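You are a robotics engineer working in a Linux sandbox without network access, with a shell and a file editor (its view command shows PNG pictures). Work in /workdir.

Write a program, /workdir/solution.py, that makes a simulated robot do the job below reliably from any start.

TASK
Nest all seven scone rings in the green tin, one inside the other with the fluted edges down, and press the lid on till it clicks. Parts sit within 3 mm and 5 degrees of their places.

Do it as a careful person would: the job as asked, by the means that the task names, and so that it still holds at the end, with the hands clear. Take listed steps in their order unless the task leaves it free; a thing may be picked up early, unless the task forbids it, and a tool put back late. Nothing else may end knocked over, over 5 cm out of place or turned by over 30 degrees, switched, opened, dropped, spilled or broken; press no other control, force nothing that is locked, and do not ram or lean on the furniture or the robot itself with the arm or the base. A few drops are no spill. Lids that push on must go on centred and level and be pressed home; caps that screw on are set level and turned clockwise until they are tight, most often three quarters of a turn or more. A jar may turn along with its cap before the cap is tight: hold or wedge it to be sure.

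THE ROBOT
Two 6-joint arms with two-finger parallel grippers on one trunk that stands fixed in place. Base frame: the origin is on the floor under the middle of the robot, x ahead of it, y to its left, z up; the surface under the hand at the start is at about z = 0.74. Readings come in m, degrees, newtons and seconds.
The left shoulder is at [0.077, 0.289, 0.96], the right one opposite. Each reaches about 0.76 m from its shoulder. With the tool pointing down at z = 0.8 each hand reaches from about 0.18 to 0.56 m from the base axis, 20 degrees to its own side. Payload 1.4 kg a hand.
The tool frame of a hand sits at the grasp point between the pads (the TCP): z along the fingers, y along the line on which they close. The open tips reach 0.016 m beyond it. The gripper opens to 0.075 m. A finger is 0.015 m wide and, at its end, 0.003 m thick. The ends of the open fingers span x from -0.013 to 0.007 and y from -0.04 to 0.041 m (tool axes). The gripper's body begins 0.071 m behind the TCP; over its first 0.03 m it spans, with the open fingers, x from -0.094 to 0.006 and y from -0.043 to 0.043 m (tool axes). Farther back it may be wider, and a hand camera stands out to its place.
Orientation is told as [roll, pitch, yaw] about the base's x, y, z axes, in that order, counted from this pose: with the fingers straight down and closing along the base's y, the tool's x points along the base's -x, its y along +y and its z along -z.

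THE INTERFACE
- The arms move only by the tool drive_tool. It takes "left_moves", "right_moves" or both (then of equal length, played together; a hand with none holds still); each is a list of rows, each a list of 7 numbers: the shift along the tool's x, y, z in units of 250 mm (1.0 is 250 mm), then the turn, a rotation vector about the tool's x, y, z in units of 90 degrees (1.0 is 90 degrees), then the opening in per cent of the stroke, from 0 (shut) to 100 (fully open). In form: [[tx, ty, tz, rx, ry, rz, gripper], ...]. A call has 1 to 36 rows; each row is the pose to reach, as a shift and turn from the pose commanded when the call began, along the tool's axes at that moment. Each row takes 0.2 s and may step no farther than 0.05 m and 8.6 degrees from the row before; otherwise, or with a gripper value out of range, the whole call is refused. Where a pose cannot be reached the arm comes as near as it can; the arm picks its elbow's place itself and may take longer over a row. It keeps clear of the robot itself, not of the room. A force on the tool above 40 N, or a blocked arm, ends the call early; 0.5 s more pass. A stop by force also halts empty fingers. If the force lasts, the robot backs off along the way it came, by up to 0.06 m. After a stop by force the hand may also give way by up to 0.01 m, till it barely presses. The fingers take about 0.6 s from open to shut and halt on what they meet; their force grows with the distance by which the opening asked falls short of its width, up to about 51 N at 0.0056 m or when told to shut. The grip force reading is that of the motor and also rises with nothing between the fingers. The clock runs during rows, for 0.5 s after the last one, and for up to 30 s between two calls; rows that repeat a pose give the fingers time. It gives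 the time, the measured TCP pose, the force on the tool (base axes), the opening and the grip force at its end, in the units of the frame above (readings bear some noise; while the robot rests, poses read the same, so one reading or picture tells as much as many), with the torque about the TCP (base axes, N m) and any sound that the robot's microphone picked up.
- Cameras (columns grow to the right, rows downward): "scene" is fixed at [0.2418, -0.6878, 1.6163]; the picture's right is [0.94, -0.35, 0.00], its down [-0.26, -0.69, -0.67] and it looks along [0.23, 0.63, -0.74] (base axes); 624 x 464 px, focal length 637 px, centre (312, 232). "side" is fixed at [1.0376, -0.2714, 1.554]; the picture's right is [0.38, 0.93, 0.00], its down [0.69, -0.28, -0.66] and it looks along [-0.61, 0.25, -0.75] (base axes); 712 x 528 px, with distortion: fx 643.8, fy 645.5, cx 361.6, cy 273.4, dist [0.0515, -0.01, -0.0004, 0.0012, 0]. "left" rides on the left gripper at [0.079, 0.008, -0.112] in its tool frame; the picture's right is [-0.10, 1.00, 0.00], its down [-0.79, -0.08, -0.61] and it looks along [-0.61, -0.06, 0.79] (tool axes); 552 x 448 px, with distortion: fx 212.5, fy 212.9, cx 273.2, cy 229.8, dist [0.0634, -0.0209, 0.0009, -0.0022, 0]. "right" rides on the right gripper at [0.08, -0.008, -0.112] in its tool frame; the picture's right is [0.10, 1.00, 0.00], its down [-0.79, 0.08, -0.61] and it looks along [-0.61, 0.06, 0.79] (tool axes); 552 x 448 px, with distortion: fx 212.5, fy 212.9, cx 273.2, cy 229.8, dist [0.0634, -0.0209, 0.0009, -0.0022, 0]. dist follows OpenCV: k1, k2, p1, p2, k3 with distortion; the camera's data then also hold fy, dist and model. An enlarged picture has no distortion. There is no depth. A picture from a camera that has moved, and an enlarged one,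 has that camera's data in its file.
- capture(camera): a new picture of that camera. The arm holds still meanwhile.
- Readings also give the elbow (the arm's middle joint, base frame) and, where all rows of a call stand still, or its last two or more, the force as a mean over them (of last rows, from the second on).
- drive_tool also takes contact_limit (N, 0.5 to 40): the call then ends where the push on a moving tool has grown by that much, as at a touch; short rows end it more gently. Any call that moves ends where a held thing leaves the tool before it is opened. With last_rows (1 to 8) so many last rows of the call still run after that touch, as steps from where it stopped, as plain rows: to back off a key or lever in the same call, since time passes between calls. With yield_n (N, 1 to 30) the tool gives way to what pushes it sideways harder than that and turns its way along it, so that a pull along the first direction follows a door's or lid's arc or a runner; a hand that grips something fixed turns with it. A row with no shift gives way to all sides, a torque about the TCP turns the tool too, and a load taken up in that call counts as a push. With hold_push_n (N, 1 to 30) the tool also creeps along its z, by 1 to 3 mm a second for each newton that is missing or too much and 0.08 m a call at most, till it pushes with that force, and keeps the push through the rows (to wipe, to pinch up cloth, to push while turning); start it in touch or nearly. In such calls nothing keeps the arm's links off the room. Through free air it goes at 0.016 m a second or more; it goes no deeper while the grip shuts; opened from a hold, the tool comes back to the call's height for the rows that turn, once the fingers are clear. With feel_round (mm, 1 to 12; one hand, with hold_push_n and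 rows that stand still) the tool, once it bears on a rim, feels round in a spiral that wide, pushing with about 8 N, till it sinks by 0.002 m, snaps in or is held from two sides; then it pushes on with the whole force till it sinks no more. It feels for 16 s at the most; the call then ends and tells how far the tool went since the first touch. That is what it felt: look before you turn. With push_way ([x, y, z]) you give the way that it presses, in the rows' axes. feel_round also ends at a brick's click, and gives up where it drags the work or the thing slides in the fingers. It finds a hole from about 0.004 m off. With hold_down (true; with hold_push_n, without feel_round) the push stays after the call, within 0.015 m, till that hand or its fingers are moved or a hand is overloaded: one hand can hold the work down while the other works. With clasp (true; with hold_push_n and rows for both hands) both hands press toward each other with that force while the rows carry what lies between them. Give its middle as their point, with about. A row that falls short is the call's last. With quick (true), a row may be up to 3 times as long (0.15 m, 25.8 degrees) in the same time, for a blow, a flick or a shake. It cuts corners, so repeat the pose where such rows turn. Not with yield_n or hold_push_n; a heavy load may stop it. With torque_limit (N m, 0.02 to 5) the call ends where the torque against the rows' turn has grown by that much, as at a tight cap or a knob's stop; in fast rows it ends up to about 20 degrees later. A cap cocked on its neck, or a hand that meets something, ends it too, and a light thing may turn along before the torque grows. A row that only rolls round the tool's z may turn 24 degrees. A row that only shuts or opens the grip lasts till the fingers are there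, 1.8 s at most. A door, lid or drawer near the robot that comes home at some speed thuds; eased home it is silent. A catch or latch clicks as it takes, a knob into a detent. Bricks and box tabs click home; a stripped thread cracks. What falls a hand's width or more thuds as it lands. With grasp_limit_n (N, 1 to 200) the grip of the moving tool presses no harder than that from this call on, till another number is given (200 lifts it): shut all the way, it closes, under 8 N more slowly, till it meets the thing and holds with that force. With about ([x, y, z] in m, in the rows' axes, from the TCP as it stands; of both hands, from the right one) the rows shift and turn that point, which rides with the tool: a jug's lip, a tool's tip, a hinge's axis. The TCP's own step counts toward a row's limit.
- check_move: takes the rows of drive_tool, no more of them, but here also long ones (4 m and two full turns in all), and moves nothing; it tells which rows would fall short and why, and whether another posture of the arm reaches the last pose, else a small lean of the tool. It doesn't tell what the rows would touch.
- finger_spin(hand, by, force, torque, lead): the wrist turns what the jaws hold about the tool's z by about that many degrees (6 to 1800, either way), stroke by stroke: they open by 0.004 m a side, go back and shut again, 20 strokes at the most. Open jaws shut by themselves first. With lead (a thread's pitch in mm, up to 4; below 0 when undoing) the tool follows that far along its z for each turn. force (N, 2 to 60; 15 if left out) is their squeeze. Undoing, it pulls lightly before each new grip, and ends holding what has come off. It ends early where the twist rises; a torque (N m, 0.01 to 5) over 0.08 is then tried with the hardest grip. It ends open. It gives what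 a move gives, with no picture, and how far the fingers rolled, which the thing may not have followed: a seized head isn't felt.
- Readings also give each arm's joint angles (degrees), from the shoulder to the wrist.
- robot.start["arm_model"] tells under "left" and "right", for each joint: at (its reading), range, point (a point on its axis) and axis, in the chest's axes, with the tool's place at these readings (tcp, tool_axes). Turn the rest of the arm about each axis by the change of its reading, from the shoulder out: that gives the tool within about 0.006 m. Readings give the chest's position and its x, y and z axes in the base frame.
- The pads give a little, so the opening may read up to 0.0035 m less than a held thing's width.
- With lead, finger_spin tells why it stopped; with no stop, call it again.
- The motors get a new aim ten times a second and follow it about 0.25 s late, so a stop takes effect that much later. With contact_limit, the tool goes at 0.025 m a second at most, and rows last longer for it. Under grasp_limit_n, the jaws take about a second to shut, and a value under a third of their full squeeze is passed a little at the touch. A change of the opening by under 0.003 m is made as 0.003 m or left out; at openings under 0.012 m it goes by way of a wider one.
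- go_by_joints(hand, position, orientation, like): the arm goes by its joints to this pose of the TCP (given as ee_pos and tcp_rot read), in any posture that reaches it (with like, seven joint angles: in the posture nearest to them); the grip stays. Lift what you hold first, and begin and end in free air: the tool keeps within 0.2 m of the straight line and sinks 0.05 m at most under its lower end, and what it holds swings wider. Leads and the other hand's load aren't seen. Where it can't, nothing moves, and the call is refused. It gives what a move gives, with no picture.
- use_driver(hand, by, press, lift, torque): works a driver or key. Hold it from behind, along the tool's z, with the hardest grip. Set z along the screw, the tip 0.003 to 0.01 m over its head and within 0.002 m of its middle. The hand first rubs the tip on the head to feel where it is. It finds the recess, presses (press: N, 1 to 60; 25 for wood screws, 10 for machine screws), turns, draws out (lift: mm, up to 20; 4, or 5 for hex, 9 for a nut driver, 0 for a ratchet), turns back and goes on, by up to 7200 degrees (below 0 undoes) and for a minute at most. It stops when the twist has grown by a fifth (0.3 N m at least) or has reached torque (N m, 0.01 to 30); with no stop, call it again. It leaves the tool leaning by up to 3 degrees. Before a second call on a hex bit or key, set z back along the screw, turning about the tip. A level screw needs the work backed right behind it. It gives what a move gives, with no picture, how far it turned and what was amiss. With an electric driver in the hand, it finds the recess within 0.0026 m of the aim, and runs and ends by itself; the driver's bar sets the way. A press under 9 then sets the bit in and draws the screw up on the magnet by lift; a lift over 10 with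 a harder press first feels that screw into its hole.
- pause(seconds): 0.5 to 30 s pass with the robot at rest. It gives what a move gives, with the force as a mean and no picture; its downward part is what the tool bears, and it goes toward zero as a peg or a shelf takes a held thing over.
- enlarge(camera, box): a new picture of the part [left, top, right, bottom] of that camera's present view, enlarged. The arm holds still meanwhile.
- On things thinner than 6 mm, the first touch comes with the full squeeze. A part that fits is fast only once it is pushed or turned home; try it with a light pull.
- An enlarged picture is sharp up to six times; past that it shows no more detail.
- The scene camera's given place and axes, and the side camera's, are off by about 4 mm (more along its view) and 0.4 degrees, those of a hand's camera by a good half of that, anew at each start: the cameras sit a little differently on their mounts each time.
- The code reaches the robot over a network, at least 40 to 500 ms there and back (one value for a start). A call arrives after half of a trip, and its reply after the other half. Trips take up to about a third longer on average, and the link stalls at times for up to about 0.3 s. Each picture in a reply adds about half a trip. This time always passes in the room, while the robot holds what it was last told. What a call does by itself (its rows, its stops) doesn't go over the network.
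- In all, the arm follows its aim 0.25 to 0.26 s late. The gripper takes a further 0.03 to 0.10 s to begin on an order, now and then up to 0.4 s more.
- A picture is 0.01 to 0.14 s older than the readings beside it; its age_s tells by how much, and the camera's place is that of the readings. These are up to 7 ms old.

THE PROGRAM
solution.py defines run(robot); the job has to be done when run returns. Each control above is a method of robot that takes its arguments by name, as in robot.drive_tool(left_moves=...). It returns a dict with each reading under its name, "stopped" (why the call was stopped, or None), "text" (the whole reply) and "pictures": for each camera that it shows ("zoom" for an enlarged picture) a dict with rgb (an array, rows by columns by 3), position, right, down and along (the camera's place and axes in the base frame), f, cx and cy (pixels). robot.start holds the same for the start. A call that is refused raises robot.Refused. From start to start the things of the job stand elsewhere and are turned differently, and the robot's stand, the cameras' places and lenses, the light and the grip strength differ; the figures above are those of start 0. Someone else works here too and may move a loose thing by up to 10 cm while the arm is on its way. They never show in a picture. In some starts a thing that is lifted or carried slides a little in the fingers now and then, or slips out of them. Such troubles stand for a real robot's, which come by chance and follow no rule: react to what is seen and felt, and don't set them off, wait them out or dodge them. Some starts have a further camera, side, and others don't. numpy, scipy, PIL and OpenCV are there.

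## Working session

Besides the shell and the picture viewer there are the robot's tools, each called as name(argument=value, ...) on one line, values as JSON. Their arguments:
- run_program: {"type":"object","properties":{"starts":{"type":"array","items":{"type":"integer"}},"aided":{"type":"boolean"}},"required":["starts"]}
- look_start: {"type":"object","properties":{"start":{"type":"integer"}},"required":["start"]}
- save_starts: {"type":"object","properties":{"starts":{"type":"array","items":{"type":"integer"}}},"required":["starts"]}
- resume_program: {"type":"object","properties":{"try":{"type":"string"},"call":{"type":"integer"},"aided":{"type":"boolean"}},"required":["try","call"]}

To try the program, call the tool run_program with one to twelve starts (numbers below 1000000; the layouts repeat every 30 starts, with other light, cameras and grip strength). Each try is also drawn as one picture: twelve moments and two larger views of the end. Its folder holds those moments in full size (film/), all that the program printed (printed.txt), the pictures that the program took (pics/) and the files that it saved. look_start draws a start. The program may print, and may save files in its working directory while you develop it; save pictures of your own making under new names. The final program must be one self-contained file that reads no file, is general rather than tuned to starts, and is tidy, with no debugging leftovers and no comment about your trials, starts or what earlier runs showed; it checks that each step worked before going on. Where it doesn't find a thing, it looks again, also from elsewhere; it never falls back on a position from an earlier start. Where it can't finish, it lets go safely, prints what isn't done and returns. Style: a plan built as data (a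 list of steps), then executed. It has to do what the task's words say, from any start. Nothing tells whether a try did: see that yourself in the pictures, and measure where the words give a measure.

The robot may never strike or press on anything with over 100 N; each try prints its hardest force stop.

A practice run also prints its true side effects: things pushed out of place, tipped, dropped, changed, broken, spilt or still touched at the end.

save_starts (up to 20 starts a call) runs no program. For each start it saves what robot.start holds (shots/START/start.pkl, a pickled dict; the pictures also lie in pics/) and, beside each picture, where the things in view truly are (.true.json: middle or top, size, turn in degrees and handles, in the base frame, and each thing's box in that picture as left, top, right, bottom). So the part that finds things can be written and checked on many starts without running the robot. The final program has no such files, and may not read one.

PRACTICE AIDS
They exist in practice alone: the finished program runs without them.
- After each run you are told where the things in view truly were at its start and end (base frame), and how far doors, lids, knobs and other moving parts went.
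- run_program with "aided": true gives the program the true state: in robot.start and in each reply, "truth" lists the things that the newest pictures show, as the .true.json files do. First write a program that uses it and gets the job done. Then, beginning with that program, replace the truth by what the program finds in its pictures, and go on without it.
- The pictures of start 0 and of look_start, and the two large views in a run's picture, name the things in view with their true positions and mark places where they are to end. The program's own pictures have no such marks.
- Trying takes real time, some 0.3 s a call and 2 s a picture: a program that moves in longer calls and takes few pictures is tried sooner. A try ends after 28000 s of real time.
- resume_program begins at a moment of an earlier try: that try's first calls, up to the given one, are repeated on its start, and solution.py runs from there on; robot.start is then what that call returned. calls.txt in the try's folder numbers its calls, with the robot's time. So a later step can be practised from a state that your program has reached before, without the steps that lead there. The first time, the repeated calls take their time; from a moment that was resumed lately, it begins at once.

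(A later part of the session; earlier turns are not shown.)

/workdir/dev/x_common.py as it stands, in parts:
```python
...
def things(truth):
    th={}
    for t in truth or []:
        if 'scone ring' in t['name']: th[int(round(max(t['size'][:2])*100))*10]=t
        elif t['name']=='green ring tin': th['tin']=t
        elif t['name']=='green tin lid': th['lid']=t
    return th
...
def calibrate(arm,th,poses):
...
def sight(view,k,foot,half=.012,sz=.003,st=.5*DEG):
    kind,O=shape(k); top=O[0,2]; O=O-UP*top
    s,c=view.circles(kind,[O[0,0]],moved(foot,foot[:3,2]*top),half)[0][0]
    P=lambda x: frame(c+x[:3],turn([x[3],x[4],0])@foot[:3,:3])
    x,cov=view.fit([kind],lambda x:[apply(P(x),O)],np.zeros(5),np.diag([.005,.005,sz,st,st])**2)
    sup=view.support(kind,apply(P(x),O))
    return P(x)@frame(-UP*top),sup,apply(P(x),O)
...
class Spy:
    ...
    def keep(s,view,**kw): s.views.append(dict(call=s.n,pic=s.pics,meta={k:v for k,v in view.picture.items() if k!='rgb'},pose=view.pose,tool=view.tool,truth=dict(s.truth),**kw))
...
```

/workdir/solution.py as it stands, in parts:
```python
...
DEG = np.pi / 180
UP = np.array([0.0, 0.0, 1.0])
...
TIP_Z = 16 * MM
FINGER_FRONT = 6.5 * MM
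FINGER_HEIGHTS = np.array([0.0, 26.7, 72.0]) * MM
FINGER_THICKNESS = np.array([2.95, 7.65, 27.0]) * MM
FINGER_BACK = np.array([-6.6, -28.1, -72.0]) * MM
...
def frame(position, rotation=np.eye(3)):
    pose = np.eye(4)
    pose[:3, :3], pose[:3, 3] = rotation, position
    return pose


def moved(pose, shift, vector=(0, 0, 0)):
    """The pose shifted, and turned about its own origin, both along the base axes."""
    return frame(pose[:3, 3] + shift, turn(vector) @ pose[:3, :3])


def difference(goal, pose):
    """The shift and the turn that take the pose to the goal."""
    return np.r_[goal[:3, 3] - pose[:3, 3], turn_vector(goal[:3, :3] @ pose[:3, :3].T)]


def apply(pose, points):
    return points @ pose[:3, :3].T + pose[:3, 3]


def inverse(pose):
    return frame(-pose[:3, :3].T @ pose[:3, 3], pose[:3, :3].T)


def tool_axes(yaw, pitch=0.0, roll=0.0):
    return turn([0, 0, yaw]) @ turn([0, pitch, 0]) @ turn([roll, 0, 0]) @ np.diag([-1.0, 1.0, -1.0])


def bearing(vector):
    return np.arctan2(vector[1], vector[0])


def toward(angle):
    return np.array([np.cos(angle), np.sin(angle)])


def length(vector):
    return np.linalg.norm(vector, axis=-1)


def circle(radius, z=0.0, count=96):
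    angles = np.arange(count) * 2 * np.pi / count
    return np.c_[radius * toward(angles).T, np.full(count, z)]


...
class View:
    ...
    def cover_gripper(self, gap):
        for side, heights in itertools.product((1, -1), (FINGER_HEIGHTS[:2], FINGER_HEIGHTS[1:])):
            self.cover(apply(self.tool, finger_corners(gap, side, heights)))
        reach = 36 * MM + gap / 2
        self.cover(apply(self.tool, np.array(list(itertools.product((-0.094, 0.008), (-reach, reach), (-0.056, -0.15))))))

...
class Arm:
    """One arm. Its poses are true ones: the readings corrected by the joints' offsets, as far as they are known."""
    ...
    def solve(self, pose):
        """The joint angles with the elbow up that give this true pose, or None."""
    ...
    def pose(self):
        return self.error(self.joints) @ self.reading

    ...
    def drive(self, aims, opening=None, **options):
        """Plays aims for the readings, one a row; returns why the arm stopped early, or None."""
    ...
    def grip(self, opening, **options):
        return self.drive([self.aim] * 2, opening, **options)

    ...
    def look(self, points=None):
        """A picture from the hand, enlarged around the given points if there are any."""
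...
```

run_program(starts=[28,5], aided=true)

```text
start 28: the program ran to its end; ended at 918 s after 838 calls; force stops 0; side effects: none; picture: runs/013_start28/film.png
truly, at the start (base frame, m): green ring tin middle [0.316, 0.404, 0.76], turned 24.0 degrees; fluted scone ring middle [0.321, 0.184, 0.756], turned -87.0 degrees; fluted scone ring middle [0.41, 0.307, 0.756], turned -89.0 degrees; fluted scone ring middle [0.534, -0.027, 0.756], turned 32.0 degrees; fluted scone ring middle [0.426, 0.468, 0.756], turned 33.0 degrees; fluted scone ring middle [0.485, 0.363, 0.756], turned -130.0 degrees; fluted scone ring middle [0.472, 0.101, 0.756], turned 19.0 degrees; fluted scone ring middle [0.581, 0.22, 0.756], turned 136.0 degrees; green tin lid middle [0.29, 0.652, 0.757], turned -52.0 degrees; leaflet middle [0.65, 0.473, 0.873], turned -45.0 degrees
truly, at the end (base frame, m): green ring tin middle [0.316, 0.404, 0.76], turned 24.0 degrees; fluted scone ring middle [0.375, 0.195, 0.756], turned -87.0 degrees; fluted scone ring middle [0.467, 0.307, 0.756], turned -93.0 degrees; fluted scone ring middle [0.534, -0.027, 0.756], turned 32.0 degrees; fluted scone ring middle [0.413, 0.449, 0.756], turned 36.0 degrees; fluted scone ring middle [0.461, 0.366, 0.756], turned 179.0 degrees; fluted scone ring middle [0.46, 0.133, 0.756], turned -13.0 degrees; fluted scone ring middle [0.565, 0.247, 0.756], turned 113.0 degrees; green tin lid middle [0.29, 0.652, 0.757], turned -52.0 degrees; leaflet middle [0.65, 0.473, 0.873], turned -45.0 degrees
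mount [2.3 0.3 0.3] [-0. -0.  0.] [np.float64(0.33), np.float64(0.26), np.float32(0.04), np.float32(0.19), np.float64(0.37), np.float64(0.46), np.float64(0.43), np.float32(0.13), np.float32(0.19), np.float64(0.2)]
cal 3.1 [ 0.3  1.6 -1.8  1.9  0.9 -1.7] [-0.1  0.1 -0.1] [-0. -0. -0.]
cal 3.63 [ 0.3  1.8 -2.4  2.5  0.8 -1.7] [ 0.5 -0.6  1.6] [-0.1  0.2 -0. ]
cal 1.83 [ 0.1  1.9 -2.5  2.6  0.8 -1.8] [1.1 1.4 0.1] [0.2 0.  0.1]
30 out 0 gap 0.0295 H5:0,0 t0 | s5:3,-1 t0 | H7:2,0 t0 | s8:-2,1 t0 | H9:-7,3 t0 | s10:7,-4 t1 | H10:14,-8 t0 | s12:7,4 t0 | H14:7,6 t0 | s13:11,3 t0 | H14:0,0 t0 | s15:0,0 t0
40 out 0 gap 0.039 H11:6,-5 t0 | s9:6,1 t0 | H10:9,5 t0 | s10:0,0 t0 | H8:-6,-4 t0 | s11:16,2 t0 | H12:-3,0 t0 | s15:4,0 t0 | H15:-6,1 t0 | s15:0,1 t1 | H16:7,1 t0 | s16:6,-1 t0
60 out 0 gap 0.0587 H10:4,0 t0 | s9:1,2 t0 | H11:-8,-6 t0 | s6:0,-1 t0 | H9:2,1 t0 | s11:4,2 t0 | H11:-5,0 t0 | s12:12,-10 t0 | H15:-5,2 t0 | s16:-1,0 t0 | H12:0,0 t0 | s14:-16,-8 t0
70 wall 0 gap 0.0006 H10:1,2 t1 | s8:1,2 t1 | H9:0,1 t1 | s6:3,-1 t0 | H8:-1,-4 t1 | s10:2,2 t1 | H13:1,2 t1 | s13:0,-4 t1 | H13:3,-1 t1 | s16:2,-5 t1 | H18:-1,-5 t2 | s14:1,-1 t1
80 wall 0 gap 0.001 H6:0,0 t2 | s0:0,0 t0 | H7:3,0 t0 | s9:-1,-1 t0 | H13:0,0 t0 | s11:1,1 t1 | H16:1,-1 t0 | s11:4,0 t0 | H16:-3,4 t1 | s12:0,9 t1 | H0:0,0 t0 | s18:0,0 t2
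90 wall 15 gap 0.0004 H7:-1,-1 t2 | s0:0,0 t0 | H2:1,1 t2 | s6:0,2 t2 | H8:-1,0 t1 | s13:0,1 t0 | H15:2,2 t2 | s0:0,0 t0 | H16:0,1 t2 | s14:2,4 t2 | H11:0,-2 t3 | s16:0,4 t2

start 5: the program ran to its end; ended at 623 s after 564 calls; force stops 0; side effects: none; picture: runs/013_start5/film.png
truly, at the start (base frame, m): green ring tin middle [0.46, -0.045, 0.76], turned -4.0 degrees; fluted scone ring middle [0.334, -0.206, 0.756], turned -8.0 degrees; fluted scone ring middle [0.467, 0.059, 0.756], turned -141.0 degrees; fluted scone ring middle [0.52, -0.345, 0.756], turned -19.0 degrees; fluted scone ring middle [0.295, -0.086, 0.756], turned -49.0 degrees; fluted scone ring middle [0.603, -0.011, 0.756], turned 36.0 degrees; fluted scone ring middle [0.407, 0.245, 0.756], turned 158.0 degrees; fluted scone ring middle [0.512, -0.241, 0.756], turned 14.0 degrees; green tin lid middle [0.593, 0.292, 0.757], turned -175.0 degrees; spare oven door middle [0.497, -0.623, 0.78], turned -90.0 degrees; black pivot nut middle [0.421, -0.732, 0.797], turned -90.0 degrees; brass keeper nut middle [0.389, -0.782, 0.8], turned -90.0 degrees; latch keeper middle [0.421, -0.782, 0.784], turned -90.0 degrees; brass keeper nut middle [0.453, -0.782, 0.8], turned -90.0 degrees; new latch middle [0.421, -0.788, 0.799], turned -90.0 degrees
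truly, at the end (base frame, m): green ring tin middle [0.46, -0.045, 0.76], turned -4.0 degrees; fluted scone ring middle [0.362, -0.2, 0.756], turned -28.0 degrees; fluted scone ring middle [0.448, 0.039, 0.756], turned -156.0 degrees; fluted scone ring middle [0.56, -0.238, 0.756], turned -4.0 degrees; fluted scone ring middle [0.295, -0.086, 0.756], turned -49.0 degrees; fluted scone ring middle [0.603, -0.011, 0.756], turned 36.0 degrees; fluted scone ring middle [0.407, 0.245, 0.756], turned 158.0 degrees; fluted scone ring middle [0.45, -0.207, 0.756], turned 12.0 degrees; green tin lid middle [0.593, 0.292, 0.757], turned -175.0 degrees; leaflet middle [0.794, -0.075, 0.873], turned -90.0 degrees; spare oven door middle [0.497, -0.623, 0.78], turned -90.0 degrees
mount [-1.3  2.2  4.1] [-0.  0.  0.] [np.float32(0.47), np.float64(0.47), np.float32(0.14), np.float32(0.19), np.float64(0.46), np.float32(0.41), np.float64(0.47), np.float32(0.15), np.float32(0.15), np.float64(0.28)]
cal 3.09 [-0.8 -0.3  0.4 -0.1 -0.7  3. ] [-0.2  0.1 -0.1] [-0.  -0.1 -0. ]
cal 2.17 [-1.   0.1 -0.2  0.4 -0.9  2.9] [ 0.5 -0.5  0.1] [ 0.   0.4 -0.1]
cal 2.87 [-1.   0.1 -0.1  0.4 -0.8  2.9] [-0.3 -0.4 -0.5] [-0.2 -0.1 -0. ]
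30 out 0 gap 0.0288 H10:4,7 t0 | s6:3,1 t0 | H7:2,0 t0 | s5:2,2 t0 | H9:4,-6 t0 | s11:6,2 t0 | H11:0,0 t0 | s12:0,0 t0 | H15:-5,0 t0 | s16:-1,0 t0 | H15:4,-2 t0 | s14:0,0 t0
40 out 18 gap 0.0386 H2:0,0 t1 | s0:0,0 t0 | H6:-1,-1 t0 | s4:1,2 t0 | H1:-1,-1 t1 | s4:-1,0 t0 | H2:-1,-1 t0 | s7:1,2 t0 | H15:-6,-4 t0 | s8:-3,-2 t0 | H15:3,2 t0 | s6:-7,-6 t0
50 out 0 gap 0.0 H13:3,-2 t0 | s10:11,-1 t0 | H0:0,0 t0 | s0:0,0 t0 | H3:1,-1 t3 | s11:3,-3 t1 | H1:0,0 t0 | s7:-6,2 t0 | H10:0,-1 t1 | s16:5,0 t1 | H26:11,2 t2 | s0:0,0 t0
90 wall 0 gap 0.0019 H13:-2,-3 t0 | s12:-2,0 t0 | H11:2,1 t1 | s12:3,0 t1 | H14:0,-5 t1 | s7:0,-2 t1 | H13:-1,1 t0 | s13:4,-7 t0 | H13:-1,-3 t1 | s14:-2,-10 t1 | H15:0,-2 t0 | s19:7,-14 t1
```

```bash
cd /workdir && cat > dev/e8.py <<'E'
def section(lean,h,gap=0):
    c,s=np.cos(lean),np.sin(lean); d=TIP_Z*c+FINGER_FRONT*s-h
    H=np.array([0,*FINGER_HEIGHTS]); X=np.array([FINGER_FRONT,*FINGER_BACK]); pts=[]
    for HH,XX in ((FINGER_HEIGHTS,np.full(3,FINGER_FRONT)),(H,X)):
        D=(TIP_Z-HH)*c+XX*s; U=(TIP_Z-HH)*s-XX*c
        u,t=np.interp(-d,-D,U),np.interp(-d,-D,np.interp(HH,FINGER_HEIGHTS,FINGER_THICKNESS))+gap/2
        pts+=[[u,t],[u,-t]]
    return d,np.array(pts)
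def go(robot):
    th=robot.truth; A={h:Arm(robot,h) for h in ('left','right')}
    def now(k):
        t=things(a.reply.get('truth')).get(k)
        return None if t is None else np.r_[t['centre'],t['tilt']*.001]
    def lean_for(arm,*ps):
        for lean in np.arange(0,46,3)*DEG:
            js=[arm.solve(frame(np.r_[p[:2],.84],tool_axes(bearing(np.array(p[:2])-arm.base),-lean))) for p in ps]
            if all(j is not None and j[2]>36*DEG for j in js): return lean
        return 9
    def axes(p,lean=0,dy=0): return tool_axes(bearing(np.array(p[:2])-a.base)+dy*DEG,-lean)
    park=lambda arm: arm.go(moved(arm.pose,[0,0,.9-arm.pose[2,3]]),frame([.27,np.sign(arm.base[1])*.38,.98],tool_axes(0)))
    park(A['right'])
    for name,a in A.items():
        s=np.sign(a.base[1]); P=lambda p,dy=0: frame(p,axes(p,0,dy))
        calibrate(a,th,[P([.36,s*.2,.95]),P([.40,s*.2,.88],45),P([.40,s*.1,.88],-45)]); park(a)
    tr=lambda k: np.r_[th[k]['centre'][:2],th[k]['foot_top_z'][0]]
    def by(m): a.drive([moved(a.aim,m*f) for f in (.5,1)])
    def to(goal): by(difference(goal,a.pose)[:3])
    placed=[]; H=DEPTHS[int(abs(th['tin']['yaw']))%len(DEPTHS)]
    def offs(): return ' '.join('%d:%d,%d%s'%(j,*np.round((now(j)-now('tin'))[:2]*1000),'' if now(j)[3]<.001 else 't%d'%(now(j)[3]*1000)) for j in placed if now(j) is not None)
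    for k in range(90,20,-10):
        robot.capture(camera='scene')
        best=min(A.values(),key=lambda arm:lean_for(arm,tr(k),tr('tin'))); lean=lean_for(best,tr(k),tr('tin'))
        if lean>1 or tr(k)[0]<.27: print('skip',k); continue
        if best is not a: park(a)
        a=best; s=np.sign(a.base[1]); mode='out' if k<=60 else 'wall'
        h=H; d,pts=section(lean,h); u=pts[:,0].mean(); side=0 if mode=='out' else s*(k/2000-.001); wide=k/1000+.012 if mode=='out' else .014
        def tool(p,up):
            R=axes(p,lean); return frame(np.r_[p[:2]-u*toward(bearing(p[:2]-a.base)),p[2]+.032+d+up]+R[:,1]*side,R)
        a.go(moved(a.pose,[0,0,.85-a.pose[2,3]]),tool(tr(k),.07),opening=wide)
        for _ in range(3):
            p=tr(k); a.go(tool(p,h+.022)); by(-UP*.01); robot.pause(seconds=1.5); v=a.look(circle(k/2000+.02,.03)+tr(k))
            if length(p-tr(k))<.002: break
        v.cover_gripper(a.gap); robot.keep(v,tag='above',k=k,gap=a.gap)
        F,sup,O=sight(v,k,frame(tr(k)),sz=.002); p=F[:3,3]
        for up in (h/2+.004,0): to(tool(p,up))
        v=a.look(circle(k/2000+.02,.03)+tr(k)); robot.keep(v,tag='down',k=k,gap=a.gap)
        a.grip(0); g=a.gap; a.go(tool(p,.03),pace=.01); v=a.look(circle(k/2000+.02,.06)+tr(k)); robot.keep(v,tag='held',k=k,gap=a.gap)
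        if now(k) is None or now(k)[2]<.765: print(k,'MISSED'); continue
        rel=lambda: apply(inverse(a.pose),now(k)[:3])*1000
        r0=rel(); T=tr('tin'); a.go(tool(p,.09),tool(T,.09)); a.go(tool(T,.062)); v=a.look(circle(.065,.045)+T); robot.keep(v,tag='hover',k=k,gap=a.gap)
        if now(k) is None or length(rel()-r0)>12: print(k,'LOST',a.reply['stopped'],now(k),a.gap); continue
        slid=rel()-r0
        def servo(z): by(np.r_[(now('tin')-now(k))[:2],z+.016-now(k)[2]])
        for z in (.794,.788,.784): servo(z)
        v=a.look(circle(.065,.045)+T); robot.keep(v,tag='entry',k=k,gap=a.gap)
        zend=.744+h+.002+(.004 if k==90 else 0)
        for z in (.779,.774,(.774+zend)/2,zend+.003,zend): servo(z)
        v=a.look(circle(.065,.04)+T); robot.keep(v,tag='low',k=k,gap=a.gap); placed.append(k)
        print(k,a.name,'lean',round(lean/DEG),'h',h,'gap',g,'slid',slid,'drop',round(now(k)[2]*1000-760),'F',a.reply[a.name+'_ft_force'][2],'|',offs())
        a.grip(a.gap+.006); a.go(moved(a.pose,UP*.02),pace=.01); a.grip(.001); v=a.look(circle(.065,.04)+T); robot.keep(v,tag='after',k=k,gap=a.gap); print('     ->',offs())
        if now(k)[3]>.002: continue
        d,pts=section(lean,.008,.001); R=axes(T,lean); B=np.array([toward(bearing(T[:2]-a.base)),R[:2,1]]); pts=pts@B
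        G=np.dstack(np.meshgrid(*[np.arange(-.045,.045,.0002)]*2)).reshape(-1,2); G=G[(length(G[:,None]+pts)<k/2000-.0017).all(1)]
        F,_,_=sight(v,'tin',frame(tr('tin'))); err=F[:3,3]-tr('tin')
        for it in range(2):
            e=(now('tin')-now(k))[:2]
            if length(e)<.0015 and (k>50 or it): break
            if length(e)<.0015: e=np.array([.0015,.0015])
            n=e/length(e); o=G[(G@n).argmax()]; c=now(k)[:2]+err[:2]; z=.776+err[2]+d
            W=lambda xy,up=0: frame(np.r_[xy,z+up],R)
            if it==0: a.go(W(c+o-n*.004,.018)); to(W(c+o-n*.004,.008))
            to(W(c+o-n*.004)); to(W(c+o-n*.001)); to(W(c+o+e)); o1=offs(); to(W(c+o+e-n*.004)); print('     push',e*1000,'->',o1.split()[-1],'->',offs(),a.reply['stopped'] or '')
        a.go(moved(a.pose,UP*.03),pace=.01)
DEPTHS=[.005,.010]
E
cat src/[123]0*.py dev/x_common.py dev/e8.py > solution.py
```

```text
(no output)
```

run_program(starts=[28,5,2,9], aided=true)

```text
start 28: the program ran to its end; ended at 304 s after 266 calls; force stops 0; side effects: none; picture: runs/014_start28/film.png
truly, at the start (base frame, m): green ring tin middle [0.316, 0.404, 0.76], turned 24.0 degrees; fluted scone ring middle [0.321, 0.184, 0.756], turned -87.0 degrees; fluted scone ring middle [0.41, 0.307, 0.756], turned -89.0 degrees; fluted scone ring middle [0.534, -0.027, 0.756], turned 32.0 degrees; fluted scone ring middle [0.426, 0.468, 0.756], turned 33.0 degrees; fluted scone ring middle [0.485, 0.363, 0.756], turned -130.0 degrees; fluted scone ring middle [0.472, 0.101, 0.756], turned 19.0 degrees; fluted scone ring middle [0.581, 0.22, 0.756], turned 136.0 degrees; green tin lid middle [0.29, 0.652, 0.757], turned -52.0 degrees; leaflet middle [0.65, 0.473, 0.873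], turned -45.0 degrees
truly, at the end (base frame, m): green ring tin middle [0.316, 0.405, 0.76], turned 24.0 degrees; fluted scone ring middle [0.317, 0.404, 0.76], turned -43.0 degrees; fluted scone ring middle [0.317, 0.405, 0.76], turned -68.0 degrees; fluted scone ring middle [0.317, 0.406, 0.76], turned 97.0 degrees; fluted scone ring middle [0.317, 0.405, 0.76], turned 31.0 degrees; fluted scone ring middle [0.316, 0.404, 0.76], turned -122.0 degrees; fluted scone ring middle [0.315, 0.404, 0.76], turned 64.0 degrees; fluted scone ring middle [0.316, 0.405, 0.76], turned 160.0 degrees; green tin lid middle [0.29, 0.652, 0.757], turned -52.0 degrees; leaflet middle [0.65, 0.473, 0.873], turned -45.0 degrees
mount [2.3 0.3 0.3] [-0. -0.  0.] [np.float64(0.32), np.float64(0.26), np.float32(0.04), np.float32(0.19), np.float64(0.37), np.float64(0.46), np.float64(0.43), np.float32(0.13), np.float32(0.19), np.float64(0.19)]
cal 3.04 [ 0.3  1.5 -1.6  1.8  0.9 -1.7] [ 0.2 -0.   0.1] [ 0.  0. -0.]
cal 3.56 [ 0.3  1.8 -2.3  2.4  0.8 -1.7] [ 0.7 -0.7  1.7] [-0.1  0.3 -0. ]
cal 1.86 [ 0.2  1.8 -2.4  2.5  0.8 -1.8] [1.  1.3 0.1] [0.1 0.  0. ]
mount [-0.4  0.9  1.1] [ 0.1 -0.  -0. ] [np.float32(0.37), np.float64(0.52), np.float32(0.15), np.float32(0.23), np.float64(0.46), np.float32(0.49), np.float64(0.52), np.float32(0.15), np.float32(0.18), np.float64(0.41)]
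cal 2.22 [-0.  -1.9  2.3 -2.6 -0.7 -1.4] [-0.2 -0.1 -0.2] [ 0.  -0.1  0. ]
cal 0.48 [-0.1 -2.2  2.8 -2.8 -0.7 -1.3] [-1.  -0.5 -0.3] [ 0.1 -0.1 -0.1]
cal 1.1 [ 0.1 -2.2  2.9 -3.1 -0.5 -1.2] [-0.   0.4 -0.8] [-0.3 -0.3  0.2]
90 left lean 15 h 0.005 gap 0.0016 slid [ 5.1 -6.6  3. ] drop 16 F 12.7 | 90:0,0t2
     -> 90:0,0
80 left lean 0 h 0.005 gap 0.0014 slid [ 5.8 -9.7  1.7] drop 8 F 0.5 | 90:0,0 80:0,0t4
     -> 90:0,0 80:-1,-1
70 left lean 0 h 0.005 gap 0.001 slid [ 3.9 -4.4  2.2] drop 7 F 0.9 | 90:0,0 80:-1,-1 70:0,-1t2
     -> 90:0,0 80:-1,-1 70:0,-2
     push [0. 2.] -> 70:0,-2 -> 90:0,0 80:-1,-1 70:0,-2 
     push [0. 2.] -> 70:0,-2 -> 90:0,0 80:-1,-1 70:0,-2 
60 left lean 0 h 0.005 gap 0.0578 slid [2.4 2.7 1.9] drop 6 F 0.0 | 90:0,0 80:-1,-1 70:0,-1 60:0,0
     -> 90:0,0 80:-1,-1 70:0,-1 60:1,0
50 left lean 27 h 0.005 gap 0.047 slid [ 5.5 -8.9  1.4] drop 6 F 1.8 | 90:0,0 80:-1,-1 70:0,-1 60:1,0 50:0,0
     -> 90:0,0 80:-1,-1 70:0,-1 60:1,0 50:0,-1
     push [1.5 1.5] -> 50:2,1 -> 90:0,0 80:-1,-1 70:0,-1 60:1,0 50:2,1 
     push [-2. -1.] -> 50:2,1 -> 90:0,0 80:-1,-1 70:0,-1 60:1,0 50:2,1 
40 left lean 0 h 0.005 gap 0.0388 slid [ 3.  -3.3  0.6] drop 6 F 1.1 | 90:0,0 80:-1,-1 70:0,-1 60:1,0 50:1,1 40:-1,-1
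     -> 90:0,0 80:-1,-1 70:0,-1 60:1,0 50:1,1 40:0,-1
     push [1.5 1.5] -> 40:1,0 -> 90:0,0 80:-1,-1 70:0,-1 60:1,0 50:1,1 40:1,0 
30 left lean 0 h 0.005 gap 0.0287 slid [ 2.  -6.5  0.1] drop 6 F 1.5 | 90:0,0 80:-1,-1 70:0,-1 60:1,0 50:1,1 40:1,0 30:0,-1
     -> 90:0,0 80:-1,-1 70:0,-1 60:1,0 50:1,1 40:1,0 30:0,-1
     push [1.5 1.5] -> 30:5,1 -> 90:0,0 80:-1,-1 70:0,-1 60:1,0 50:1,1 40:1,0 30:1,-2 
     push [-1.  2.] -> 30:1,-1 -> 90:0,0 80:-1,-1 70:0,-1 60:1,0 50:1,1 40:1,0 30:1,-1

start 5: the program crashed; ended at 86 s after 70 calls; force stops 0; side effects: ring is still touched; picture: runs/014_start5/film.png
truly, at the start (base frame, m): green ring tin middle [0.46, -0.045, 0.76], turned -4.0 degrees; fluted scone ring middle [0.334, -0.206, 0.756], turned -8.0 degrees; fluted scone ring middle [0.467, 0.059, 0.756], turned -141.0 degrees; fluted scone ring middle [0.52, -0.345, 0.756], turned -19.0 degrees; fluted scone ring middle [0.295, -0.086, 0.756], turned -49.0 degrees; fluted scone ring middle [0.603, -0.011, 0.756], turned 36.0 degrees; fluted scone ring middle [0.407, 0.245, 0.756], turned 158.0 degrees; fluted scone ring middle [0.512, -0.241, 0.756], turned 14.0 degrees; green tin lid middle [0.593, 0.292, 0.757], turned -175.0 degrees; spare oven door middle [0.497, -0.623, 0.78], turned -90.0 degrees; black pivot nut middle [0.421, -0.732, 0.797], turned -90.0 degrees; brass keeper nut middle [0.389, -0.782, 0.8], turned -90.0 degrees; latch keeper middle [0.421, -0.782, 0.784], turned -90.0 degrees; brass keeper nut middle [0.453, -0.782, 0.8], turned -90.0 degrees; new latch middle [0.421, -0.788, 0.799], turned -90.0 degrees
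truly, at the end (base frame, m): green ring tin middle [0.457, -0.047, 0.76], turned -4.0 degrees; fluted scone ring middle [0.334, -0.206, 0.756], turned -8.0 degrees; fluted scone ring middle [0.467, 0.059, 0.756], turned -141.0 degrees; fluted scone ring middle [0.52, -0.345, 0.756], turned -19.0 degrees; fluted scone ring middle [0.295, -0.086, 0.756], turned -49.0 degrees; fluted scone ring middle [0.603, -0.011, 0.756], turned 36.0 degrees; fluted scone ring middle [0.472, 0.034, 0.853], turned 134.0 degrees; fluted scone ring middle [0.458, -0.046, 0.76], turned 42.0 degrees; green tin lid middle [0.593, 0.292, 0.757], turned -175.0 degrees; leaflet middle [0.794, -0.075, 0.873], turned -90.0 degrees
mount [ 0.1  1.7 -0. ] [-0. -0.  0.] [np.float64(0.37), np.float64(0.38), np.float32(0.13), np.float32(0.21), np.float64(0.4), np.float32(0.4), np.float64(0.42), np.float32(0.12), np.float32(0.17), np.float64(0.28)]
cal 2.33 [ 0.9  2.1 -3.1  3.5  3.   1. ] [-0. -0.  0.] [ 0. -0.  0.]
cal 1.41 [ 1.   2.5 -3.7  4.1  3.   1. ] [ 0.2 -0.5  1. ] [ 0.1  0.4 -0. ]
cal 1.24 [ 0.5  2.5 -3.4  3.8  2.7  0.5] [ 1.5  4.1 -2.3] [-0.3 -0.1 -0.1]
mount [-1.3  2.2  4.2] [-0.  0.  0.] [np.float32(0.46), np.float64(0.47), np.float32(0.14), np.float32(0.2), np.float64(0.46), np.float32(0.41), np.float64(0.48), np.float32(0.14), np.float32(0.15), np.float64(0.26)]
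cal 3.1 [-0.8 -0.4  0.5 -0.2 -0.7  3.1] [-0.2  0.  -0.2] [-0.  -0.1 -0. ]
cal 2.16 [-1.   0.1 -0.1  0.4 -0.8  3. ] [ 0.7 -0.6  0.1] [-0.   0.4 -0.1]
cal 2.81 [-1.   0.1 -0.1  0.3 -0.7  2.9] [-0.4 -0.6 -0.4] [-0.2 -0.1  0. ]
90 right lean 3 h 0.005 gap 0.0005 slid [ 2.2 -0.3  2.2] drop 11 F 1.3 | 90:1,0t1
     -> 90:1,1
Traceback (most recent call last):
  File "solution.py", line 491, in run
    try: go(robot)
         ~~^^^^^^^
  File "solution.py", line 549, in go
    for z in (.779,.774,(.774+zend)/2,zend+.003,zend): servo(z)
                                                       ~~~~~^^^
  File "solution.py", line 545, in servo
    def servo(z): by(np.r_[(now('tin')-now(k))[:2],z+.016-now(k)[2]])
                  ~~^^^^^^^^^^^^^^^^^^^^^^^^^^^^^^^^^^^^^^^^^^^^^^^^^
  File "solution.py", line 518, in by
    def by(m): a.drive([moved(a.aim,m*f) for f in (.5,1)])
               ~~~~~~~^^^^^^^^^^^^^^^^^^^^^^^^^^^^^^^^^^^^
  File "solution.py", line 339, in drive
    self.take(self.robot.drive_tool(**{self.name + "_moves": np.array(rows).tolist()}, **options))
              ~~~~~~~~~~~~~~~~~~~~~^^^^^^^^^^^^^^^^^^^^^^^^^^^^^^^^^^^^^^^^^^^^^^^^^^^^^^^^^^^^^^
  File "solution.py", line 468, in g
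    r=f(**kw); s.n+=1; s.pics+=len(r.get('pictures',{}))
Refused: row 1 steps farther than a row can; nothing moved

start 2: the program crashed; ended at 96 s after 69 calls; force stops 0; side effects: none; picture: runs/014_start2/film.png
truly, at the start (base frame, m): green ring tin middle [0.436, 0.119, 0.76], turned 123.0 degrees; fluted scone ring middle [0.575, -0.231, 0.756], turned -167.0 degrees; fluted scone ring middle [0.24, -0.094, 0.756], turned -165.0 degrees; fluted scone ring middle [0.602, -0.042, 0.756], turned -41.0 degrees; fluted scone ring middle [0.445, 0.271, 0.756], turned 151.0 degrees; fluted scone ring middle [0.364, -0.031, 0.756], turned -175.0 degrees; fluted scone ring middle [0.605, 0.11, 0.756], turned 145.0 degrees; fluted scone ring middle [0.466, -0.202, 0.756], turned -63.0 degrees; green tin lid middle [0.597, 0.265, 0.757], turned 31.0 degrees; spare oven door middle [0.497, -0.573, 0.78], turned -90.0 degrees; black pivot nut middle [0.421, -0.682, 0.797], turned -90.0 degrees; brass keeper nut middle [0.389, -0.732, 0.8], turned -90.0 degrees; latch keeper middle [0.421, -0.732, 0.784], turned -90.0 degrees; brass keeper nut middle [0.453, -0.732, 0.8], turned -90.0 degrees; new latch middle [0.421, -0.738, 0.799], turned -90.0 degrees
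truly, at the end (base frame, m): green ring tin middle [0.436, 0.12, 0.76], turned 122.0 degrees; fluted scone ring middle [0.575, -0.231, 0.756], turned -167.0 degrees; fluted scone ring middle [0.24, -0.094, 0.756], turned -165.0 degrees; fluted scone ring middle [0.602, -0.042, 0.756], turned -41.0 degrees; fluted scone ring middle [0.445, 0.271, 0.756], turned 151.0 degrees; fluted scone ring middle [0.364, -0.031, 0.756], turned -175.0 degrees; fluted scone ring middle [0.605, 0.11, 0.756], turned 145.0 degrees; fluted scone ring middle [0.435, 0.121, 0.76], turned -28.0 degrees; green tin lid middle [0.597, 0.265, 0.757], turned 31.0 degrees; leaflet middle [0.794, -0.025, 0.873], turned -90.0 degrees
mount [4.  1.7 3.9] [-0. -0.  0.] [np.float64(0.42), np.float64(0.43), np.float32(0.16), np.float32(0.23), np.float64(0.46), np.float32(0.45), np.float64(0.48), np.float32(0.12), np.float32(0.15), np.float64(0.37)]
cal 1.96 [ 1.3 -1.7  1.3 -1.5  0.4 -2.5] [ 0. -0.  0.] [ 0.  0. -0.]
cal 1.53 [ 1.1 -1.6  1.4 -1.5  0.3 -2.8] [-0.3  1.  -0.8] [-0.1  0.1 -0.2]
cal 1.65 [ 0.8 -1.4  1.6 -2.  -0.  -3.3] [ 1.3  1.5 -3.6] [-0.5 -0.1 -0.2]
mount [1.8 0.1 1.4] [-0.1 -0.   0.1] [np.float32(0.46), np.float64(0.52), np.float32(0.17), np.float32(0.24), np.float64(0.49), np.float32(0.5), np.float64(0.49), np.float32(0.15), np.float32(0.18), np.float64(0.39)]
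cal 2.54 [ 0.6 -1.2  1.  -1.1  0.6 -1.1] [-0.  -0.1 -0. ] [ 0. -0.  0.]
cal 1.98 [ 0.4 -1.2  1.2 -1.2  0.4 -1.2] [-0.1 -0.5 -0.8] [ 0.2  0.  -0. ]
cal 1.98 [ 0.1 -0.8  0.7 -0.9  0.2 -1.6] [ 1.4 -1.9 -0.3] [0.1 0.7 0.1]
90 right lean 24 h 0.01 gap 0.0004 slid [ 4.  -0.3  4.7] drop 17 F 1.7 | 90:0,1t4
     -> 90:-1,1
80 MISSED
Traceback (most recent call last):
  File "solution.py", line 491, in run
    try: go(robot)
         ~~^^^^^^^
  File "solution.py", line 537, in go
    for up in (h/2+.004,0): to(tool(p,up))
                            ~~^^^^^^^^^^^^
  File "solution.py", line 519, in to
    def to(goal): by(difference(goal,a.pose)[:3])
                  ~~^^^^^^^^^^^^^^^^^^^^^^^^^^^^^
  File "solution.py", line 518, in by
    def by(m): a.drive([moved(a.aim,m*f) for f in (.5,1)])
               ~~~~~~~^^^^^^^^^^^^^^^^^^^^^^^^^^^^^^^^^^^^
  File "solution.py", line 339, in drive
    self.take(self.robot.drive_tool(**{self.name + "_moves": np.array(rows).tolist()}, **options))
              ~~~~~~~~~~~~~~~~~~~~~^^^^^^^^^^^^^^^^^^^^^^^^^^^^^^^^^^^^^^^^^^^^^^^^^^^^^^^^^^^^^^
  File "solution.py", line 468, in g
    r=f(**kw); s.n+=1; s.pics+=len(r.get('pictures',{}))
Refused: row 1 steps farther than a row can; nothing moved

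start 9: the program ran to its end; ended at 270 s after 238 calls; force stops 0; side effects: none; picture: runs/014_start9/film.png
truly, at the start (base frame, m): green ring tin middle [0.503, 0.075, 0.76], turned 0.0 degrees; fluted scone ring middle [0.5, -0.014, 0.756], turned 80.0 degrees; fluted scone ring middle [0.351, -0.119, 0.756], turned -34.0 degrees; fluted scone ring middle [0.368, -0.224, 0.756], turned 32.0 degrees; fluted scone ring middle [0.579, -0.029, 0.756], turned -167.0 degrees; fluted scone ring middle [0.245, -0.066, 0.756], turned -115.0 degrees; fluted scone ring middle [0.339, 0.226, 0.756], turned -97.0 degrees; fluted scone ring middle [0.599, -0.209, 0.756], turned 29.0 degrees; green tin lid middle [0.629, 0.338, 0.757], turned -70.0 degrees; black pivot nut middle [0.421, -0.632, 0.797], turned -90.0 degrees; spare oven door middle [0.497, -0.523, 0.78], turned -90.0 degrees; brass keeper nut middle [0.389, -0.682, 0.8], turned -90.0 degrees; latch keeper middle [0.421, -0.682, 0.784], turned -90.0 degrees; brass keeper nut middle [0.453, -0.682, 0.8], turned -90.0 degrees; new latch middle [0.421, -0.688, 0.799], turned -90.0 degrees
truly, at the end (base frame, m): green ring tin middle [0.504, 0.073, 0.76], turned 0.0 degrees; fluted scone ring middle [0.504, 0.072, 0.76], turned 90.0 degrees; fluted scone ring middle [0.505, 0.076, 0.76], turned -8.0 degrees; fluted scone ring middle [0.507, 0.076, 0.76], turned 52.0 degrees; fluted scone ring middle [0.506, 0.075, 0.76], turned -153.0 degrees; fluted scone ring middle [0.245, -0.066, 0.756], turned -115.0 degrees; fluted scone ring middle [0.233, 0.333, 0.756], turned -81.0 degrees; fluted scone ring middle [0.504, 0.074, 0.76], turned 58.0 degrees; green tin lid middle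 [0.629, 0.338, 0.757], turned -70.0 degrees; leaflet middle [0.794, 0.025, 0.873], turned -90.0 degrees; black pivot nut middle [0.421, -0.632, 0.797], turned -90.0 degrees; spare oven door middle [0.497, -0.523, 0.78], turned -90.0 degrees; brass keeper nut middle [0.389, -0.682, 0.8], turned -90.0 degrees; latch keeper middle [0.421, -0.682, 0.784], turned -90.0 degrees; brass keeper nut middle [0.453, -0.682, 0.8], turned -90.0 degrees; new latch middle [0.421, -0.688, 0.799], turned -90.0 degrees
mount [0.6 0.9 2.3] [-0.  0.  0.] [np.float32(0.32), np.float64(0.5), np.float32(0.16), np.float32(0.24), np.float64(0.44), np.float32(0.42), np.float64(0.37), np.float32(0.1), np.float32(0.06), np.float64(0.3)]
cal 3.02 [ 1.1 -3.3  3.5 -4.1 -0.  -0.6] [-0.2  0.  -0.1] [ 0.  -0.1 -0. ]
cal 2.2 [ 0.6 -3.3  4.  -4.6 -0.4 -1.2] [-0.5  1.8 -1.8] [-0.4 -0.  -0.1]
cal 2.06 [ 0.8 -3.1  4.1 -4.7 -0.3 -1.1] [-1.1 -1.4 -2.8] [ 0.2 -0.1 -0. ]
mount [ 2.8 -1.8  0.9] [ 0.  0. -0.] [np.float32(0.33), np.float64(0.42), np.float32(0.16), np.float32(0.21), np.float64(0.34), np.float64(0.46), np.float64(0.48), np.float32(0.17), np.float32(0.22), np.float64(0.15)]
cal 2.79 [ 0.3 -1.4  1.2 -1.4  0.2  0.3] [-0.1 -0.1 -0.1] [ 0. -0.  0.]
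cal 2.11 [ 0.2 -1.6  1.6 -1.6  0.1  0.3] [-0.7 -0.5 -0.5] [ 0.1 -0.  -0. ]
cal 2.21 [ 0.1 -1.5  1.8 -1.8  0.1  0.1] [ 0.2 -1.5 -2.4] [-0.  -0.2  0.2]
90 right lean 27 h 0.005 gap 0.0008 slid [2.2 2.4 1.8] drop 13 F 1.0 | 90:0,1t3
     -> 90:0,2
     push [ 0. -2.] -> 90:0,2 -> 90:0,2 
     push [ 0. -2.] -> 90:0,1 -> 90:0,1 
80 LOST None [0.5 0.1 0.8 0. ] 0.0008
skip 70
60 right lean 30 h 0.005 gap 0.0581 slid [ 0.3 -0.3  1. ] drop 10 F 0.8 | 90:0,1 60:4,2
     -> 90:0,1 60:4,2
     push [-4. -2.] -> 60:-2,-2 -> 90:0,1 60:-2,-2 
     push [2. 2.] -> 60:1,0 -> 90:0,1 60:1,0 
50 right lean 27 h 0.005 gap 0.0472 slid [ 7.8 -0.6  5.3] drop 9 F 1.0 | 90:0,1 60:1,0 50:1,0t2
     -> 90:0,1 60:1,0 50:1,0
     push [1.5 1.5] -> 50:3,1 -> 90:0,1 60:1,0 50:3,1 
     push [-3. -1.] -> 50:3,1 -> 90:0,1 60:1,0 50:2,1 
40 left lean 12 h 0.005 gap 0.0382 slid [-0.5  1.9 -6.2] drop 6 F 1.1 | 90:0,1 60:1,0 50:2,1 40:0,1t2
     -> 90:0,1 60:2,2 50:3,2 40:0,1
     push [1.5 1.5] -> 40:2,3 -> 90:0,1 60:2,2 50:3,2 40:2,3 
     push [-2. -3.] -> 40:2,3 -> 90:0,1 60:2,2 50:3,2 40:2,3 
30 left lean 21 h 0.005 gap 0.0285 slid [-4.9 -1.8 -3. ] drop 8 F 0.5 | 90:0,1 60:2,2 50:3,2 40:2,3 30:0,0t1
     -> 90:0,1 60:2,2 50:3,3 40:2,3 30:-1,1
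     push [1.5 1.5] -> 30:0,2 -> 90:0,1 60:2,2 50:3,3 40:1,3 30:-1,4 
     push [ 1. -4.] -> 30:-1,2 -> 90:0,1 60:2,2 50:3,3 40:1,3 30:0,-1
```

```bash
cd /workdir && cat > tmp/trace.py <<'E'
import pickle,sys,numpy as np
np.set_printoptions(precision=0,suppress=True,linewidth=220)
def things(truth):
    th={}
    for t in truth or []:
        if 'scone ring' in t['name']: th[str(int(round(max(t['size'][:2])*100))*10)]=t
        elif t['name']=='green ring tin': th['tin']=t
        elif t['name']=='green tin lid': th['lid']=t
    return th
log,views=pickle.load(open(sys.argv[1]+'/log.pkl','rb')); k=sys.argv[2]; a,b=int(sys.argv[3]),int(sys.argv[4])
for n,c,kw,r in log:
    if not a<=n<=b: continue
    h='left' if 'left_moves' in kw else 'right' if 'right_moves' in kw else None
    t=things(r.get('truth')).get(k)
    s=(np.array(t['centre'])*1000,t['tilt']) if t else ''
    if h: print(n,h,len(kw[h+'_moves']),r['clock'],np.array(r[h+'_ee_pos'])*1000,np.array(r[h+'_tcp_rot']),'F',np.array(r[h+'_ft_force']),'gap',r[h+'_finger_gap'],r[h+'_grip_force'],*s,r['stopped'] or '')
    else: print(n,c,*s)
E
python tmp/trace.py runs/014_start5 80 47 70; echo; python tmp/trace.py runs/014_start2 80 47 70; echo; python tmp/trace.py runs/014_start9 80 56 76
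```

```text
47 right 2 64.1 [483. -80. 814.] [-1. -3. 37.] F [ 0.  0. -1.] gap 0.0 39.5 [407. 245. 756.] 0 
48 enlarge [407. 245. 756.] 0
49 right 4 65.8 [484. -79. 843.] [-1. -3. 37.] F [17.  9.  1.] gap 0.0 39.2 [407. 245. 756.] 0 
50 capture [407. 245. 756.] 0
51 right 20 67.1 [483. -79. 892.] [-1. -4. 37.] F [1. 0. 0.] gap 0.0 39.2 [407. 245. 756.] 0 
52 left 12 70.1 [408. 284. 856.] [ -2. -18.  -9.] F [-2.  0.  0.] gap 0.0139 0.1 [407. 245. 756.] 0 
53 left 3 71.3 [410. 280. 814.] [ -2. -18.  -9.] F [1. 0. 3.] gap 0.0139 0.0 [407. 245. 756.] 0 
54 left 2 72.3 [410. 280. 805.] [ -2. -18.  -9.] F [-1.  1.  2.] gap 0.0139 0.0 [407. 245. 756.] 0 
55 pause [407. 245. 756.] 0
56 enlarge [407. 245. 756.] 0
57 left 2 75.7 [410. 282. 794.] [ -2. -18.  -9.] F [-4. -0.  2.] gap 0.0139 0.0 [407. 245. 756.] 0 
58 left 2 76.6 [410. 283. 786.] [ -2. -18.  -9.] F [ 2. -1.  2.] gap 0.0139 0.1 [407. 245. 756.] 0 
59 enlarge [407. 245. 756.] 0
60 left 2 78.0 [410. 284. 785.] [ -2. -18.  -9.] F [1. 0. 1.] gap 0.0005 52.3 [407. 245. 757.] 2 
61 left 5 79.5 [410. 284. 812.] [ -2. -18.  -9.] F [ 4.  0. -2.] gap 0.0005 52.0 [406. 245. 783.] 2 
62 enlarge [406. 245. 783.] 2
63 left 16 82.9 [488.  62. 882.] [ -2. -19. -33.] F [-4.  2. -1.] gap 0.0005 51.5 [472.  34. 853.] 2 
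64 left 5 83.7 [488.  62. 882.] [ -2. -19. -33.] F [-3.  2. -1.] gap 0.0005 52.0 [472.  34. 853.] 2 
65 enlarge [472.  34. 853.] 2
66 left 2 84.6 [488.  61. 883.] [ -2. -19. -33.] F [-3.  3. -4.] gap 0.0005 51.6 [472.  34. 853.] 2 
67 left 2 85.4 [488.  61. 882.] [ -2. -19. -33.] F [-1.  1. -0.] gap 0.0005 51.9 [472.  34. 853.] 2 
68 left 2 86.2 [488.  61. 882.] [ -2. -19. -33.] F [-2.  1. -1.] gap 0.0005 52.4 [472.  34. 853.] 2 
69 enlarge [472.  34. 853.] 2

47 right 2 69.5 [466.  87. 818.] [  1. -23.  46.] F [ 3.  3. -1.] gap 0.0 44.4 [605. 110. 756.] 0 
48 enlarge [605. 110. 756.] 0
49 right 4 71.5 [469.  87. 851.] [  1. -23.  46.] F [12. 11.  1.] gap 0.0 44.8 [605. 110. 756.] 0 
50 capture [605. 110. 756.] 0
51 right 28 73.3 [469.  88. 892.] [  1. -24.  46.] F [-3. -3.  2.] gap 0.0 44.3 [605. 110. 756.] 0 
52 left 23 78.4 [606. 160. 845.] [ -2. -25. -15.] F [-10.   4.  -0.] gap 0.014 0.1 [605. 110. 756.] 0 
53 left 2 79.3 [606. 161. 846.] [ -2. -25. -15.] F [-3.  2.  0.] gap 0.014 0.1 [605. 110. 756.] 0 
54 left 2 80.1 [606. 160. 844.] [ -2. -25. -15.] F [15. -3.  0.] gap 0.014 0.0 [605. 110. 756.] 0 
55 pause [605. 110. 756.] 0
56 enlarge [605. 110. 756.] 0
57 left 2 83.5 [606. 161. 843.] [ -2. -25. -14.] F [ 2. -0. -0.] gap 0.014 0.0 [605. 110. 756.] 0 
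58 left 2 84.4 [606. 161. 843.] [ -2. -25. -14.] F [2. 0. 0.] gap 0.014 0.1 [605. 110. 756.] 0 
59 enlarge [605. 110. 756.] 0
60 left 2 85.9 [606. 161. 842.] [ -2. -25. -14.] F [-4.  1. -0.] gap 0.0 44.2 [605. 110. 756.] 0 
61 left 12 89.0 [599. 172. 943.] [ -1. -26. -15.] F [-6.  0.  1.] gap 0.0 44.9 [605. 110. 756.] 0 
62 enlarge [605. 110. 756.] 0
63 capture [605. 110. 756.] 0
64 left 14 91.1 [589. 170. 835.] [ -2. -24. -16.] F [-13.   3.  -2.] gap 0.014 0.1 [605. 110. 756.] 0 
65 left 11 92.0 [591. 170. 838.] [ -2. -24. -16.] F [-11.   3.  -1.] gap 0.014 0.0 [605. 110. 756.] 0 
66 left 2 92.9 [591. 170. 838.] [ -2. -24. -16.] F [-10.   3.  -1.] gap 0.014 0.0 [605. 110. 756.] 0 
67 pause [605. 110. 756.] 0
68 enlarge [605. 110. 756.] 0

56 right 2 71.0 [504.  48. 779.] [  0. -26.  40.] F [1. 0. 0.] gap 0.0 41.5 [339. 226. 756.] 0 
57 right 2 72.1 [499.  42. 769.] [  0. -25.  40.] F [-7. -4.  0.] gap 0.0 41.6 [339. 226. 756.] 0 
58 right 2 73.0 [505.  50. 787.] [  0. -26.  40.] F [-10.  -8.   0.] gap 0.0 41.3 [339. 226. 756.] 0 
59 right 5 74.6 [504.  48. 808.] [  0. -25.  40.] F [ 4.  3. -1.] gap 0.0 41.6 [339. 226. 756.] 0 
60 capture [339. 226. 756.] 0
61 right 27 80.9 [ 273. -380.  983.] [1. 1. 0.] F [3. 1. 1.] gap 0.0 41.8 [339. 226. 756.] 0 
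62 left 11 83.7 [344. 269. 856.] [ -0.  -5. -13.] F [-2.  0.  0.] gap 0.014 0.0 [339. 226. 756.] 0 
63 left 3 84.8 [347. 269. 814.] [ -0.  -5. -13.] F [-0.  0.  2.] gap 0.014 0.0 [339. 226. 756.] 0 
64 left 2 85.8 [347. 268. 804.] [ -0.  -5. -13.] F [0. 1. 1.] gap 0.014 0.2 [339. 226. 756.] 0 
65 pause [339. 226. 756.] 0
66 enlarge [339. 226. 756.] 0
67 left 2 89.0 [344. 267. 786.] [ -0.  -5. -13.] F [0. 1. 1.] gap 0.014 0.1 [339. 226. 756.] 0 
68 left 2 90.0 [345. 267. 781.] [ -0.  -5. -13.] F [-0.  2.  1.] gap 0.014 0.0 [339. 226. 756.] 0 
69 enlarge [339. 226. 756.] 0
70 left 2 91.2 [345. 267. 780.] [ -0.  -5. -13.] F [1. 2. 2.] gap 0.0008 54.2 [339. 228. 757.] 1 
71 left 5 92.8 [343. 267. 807.] [ -0.  -5. -13.] F [ 1.  1. -2.] gap 0.0008 53.8 [336. 228. 783.] 1 
72 enlarge [336. 228. 783.] 1
73 left 12 95.8 [508. 123. 858.] [ -0.  -3. -25.] F [11. -3.  1.] gap 0.0008 53.6 [509.  77. 853.] 2 
74 left 2 96.8 [521. 117. 852.] [  0.  -9. -25.] F [-13.   6.  -2.] gap 0.0008 53.8 [506.  79. 827.] 3 
75 enlarge [505.  79. 827.] 3
76 capture [505.  79. 827.] 3
```

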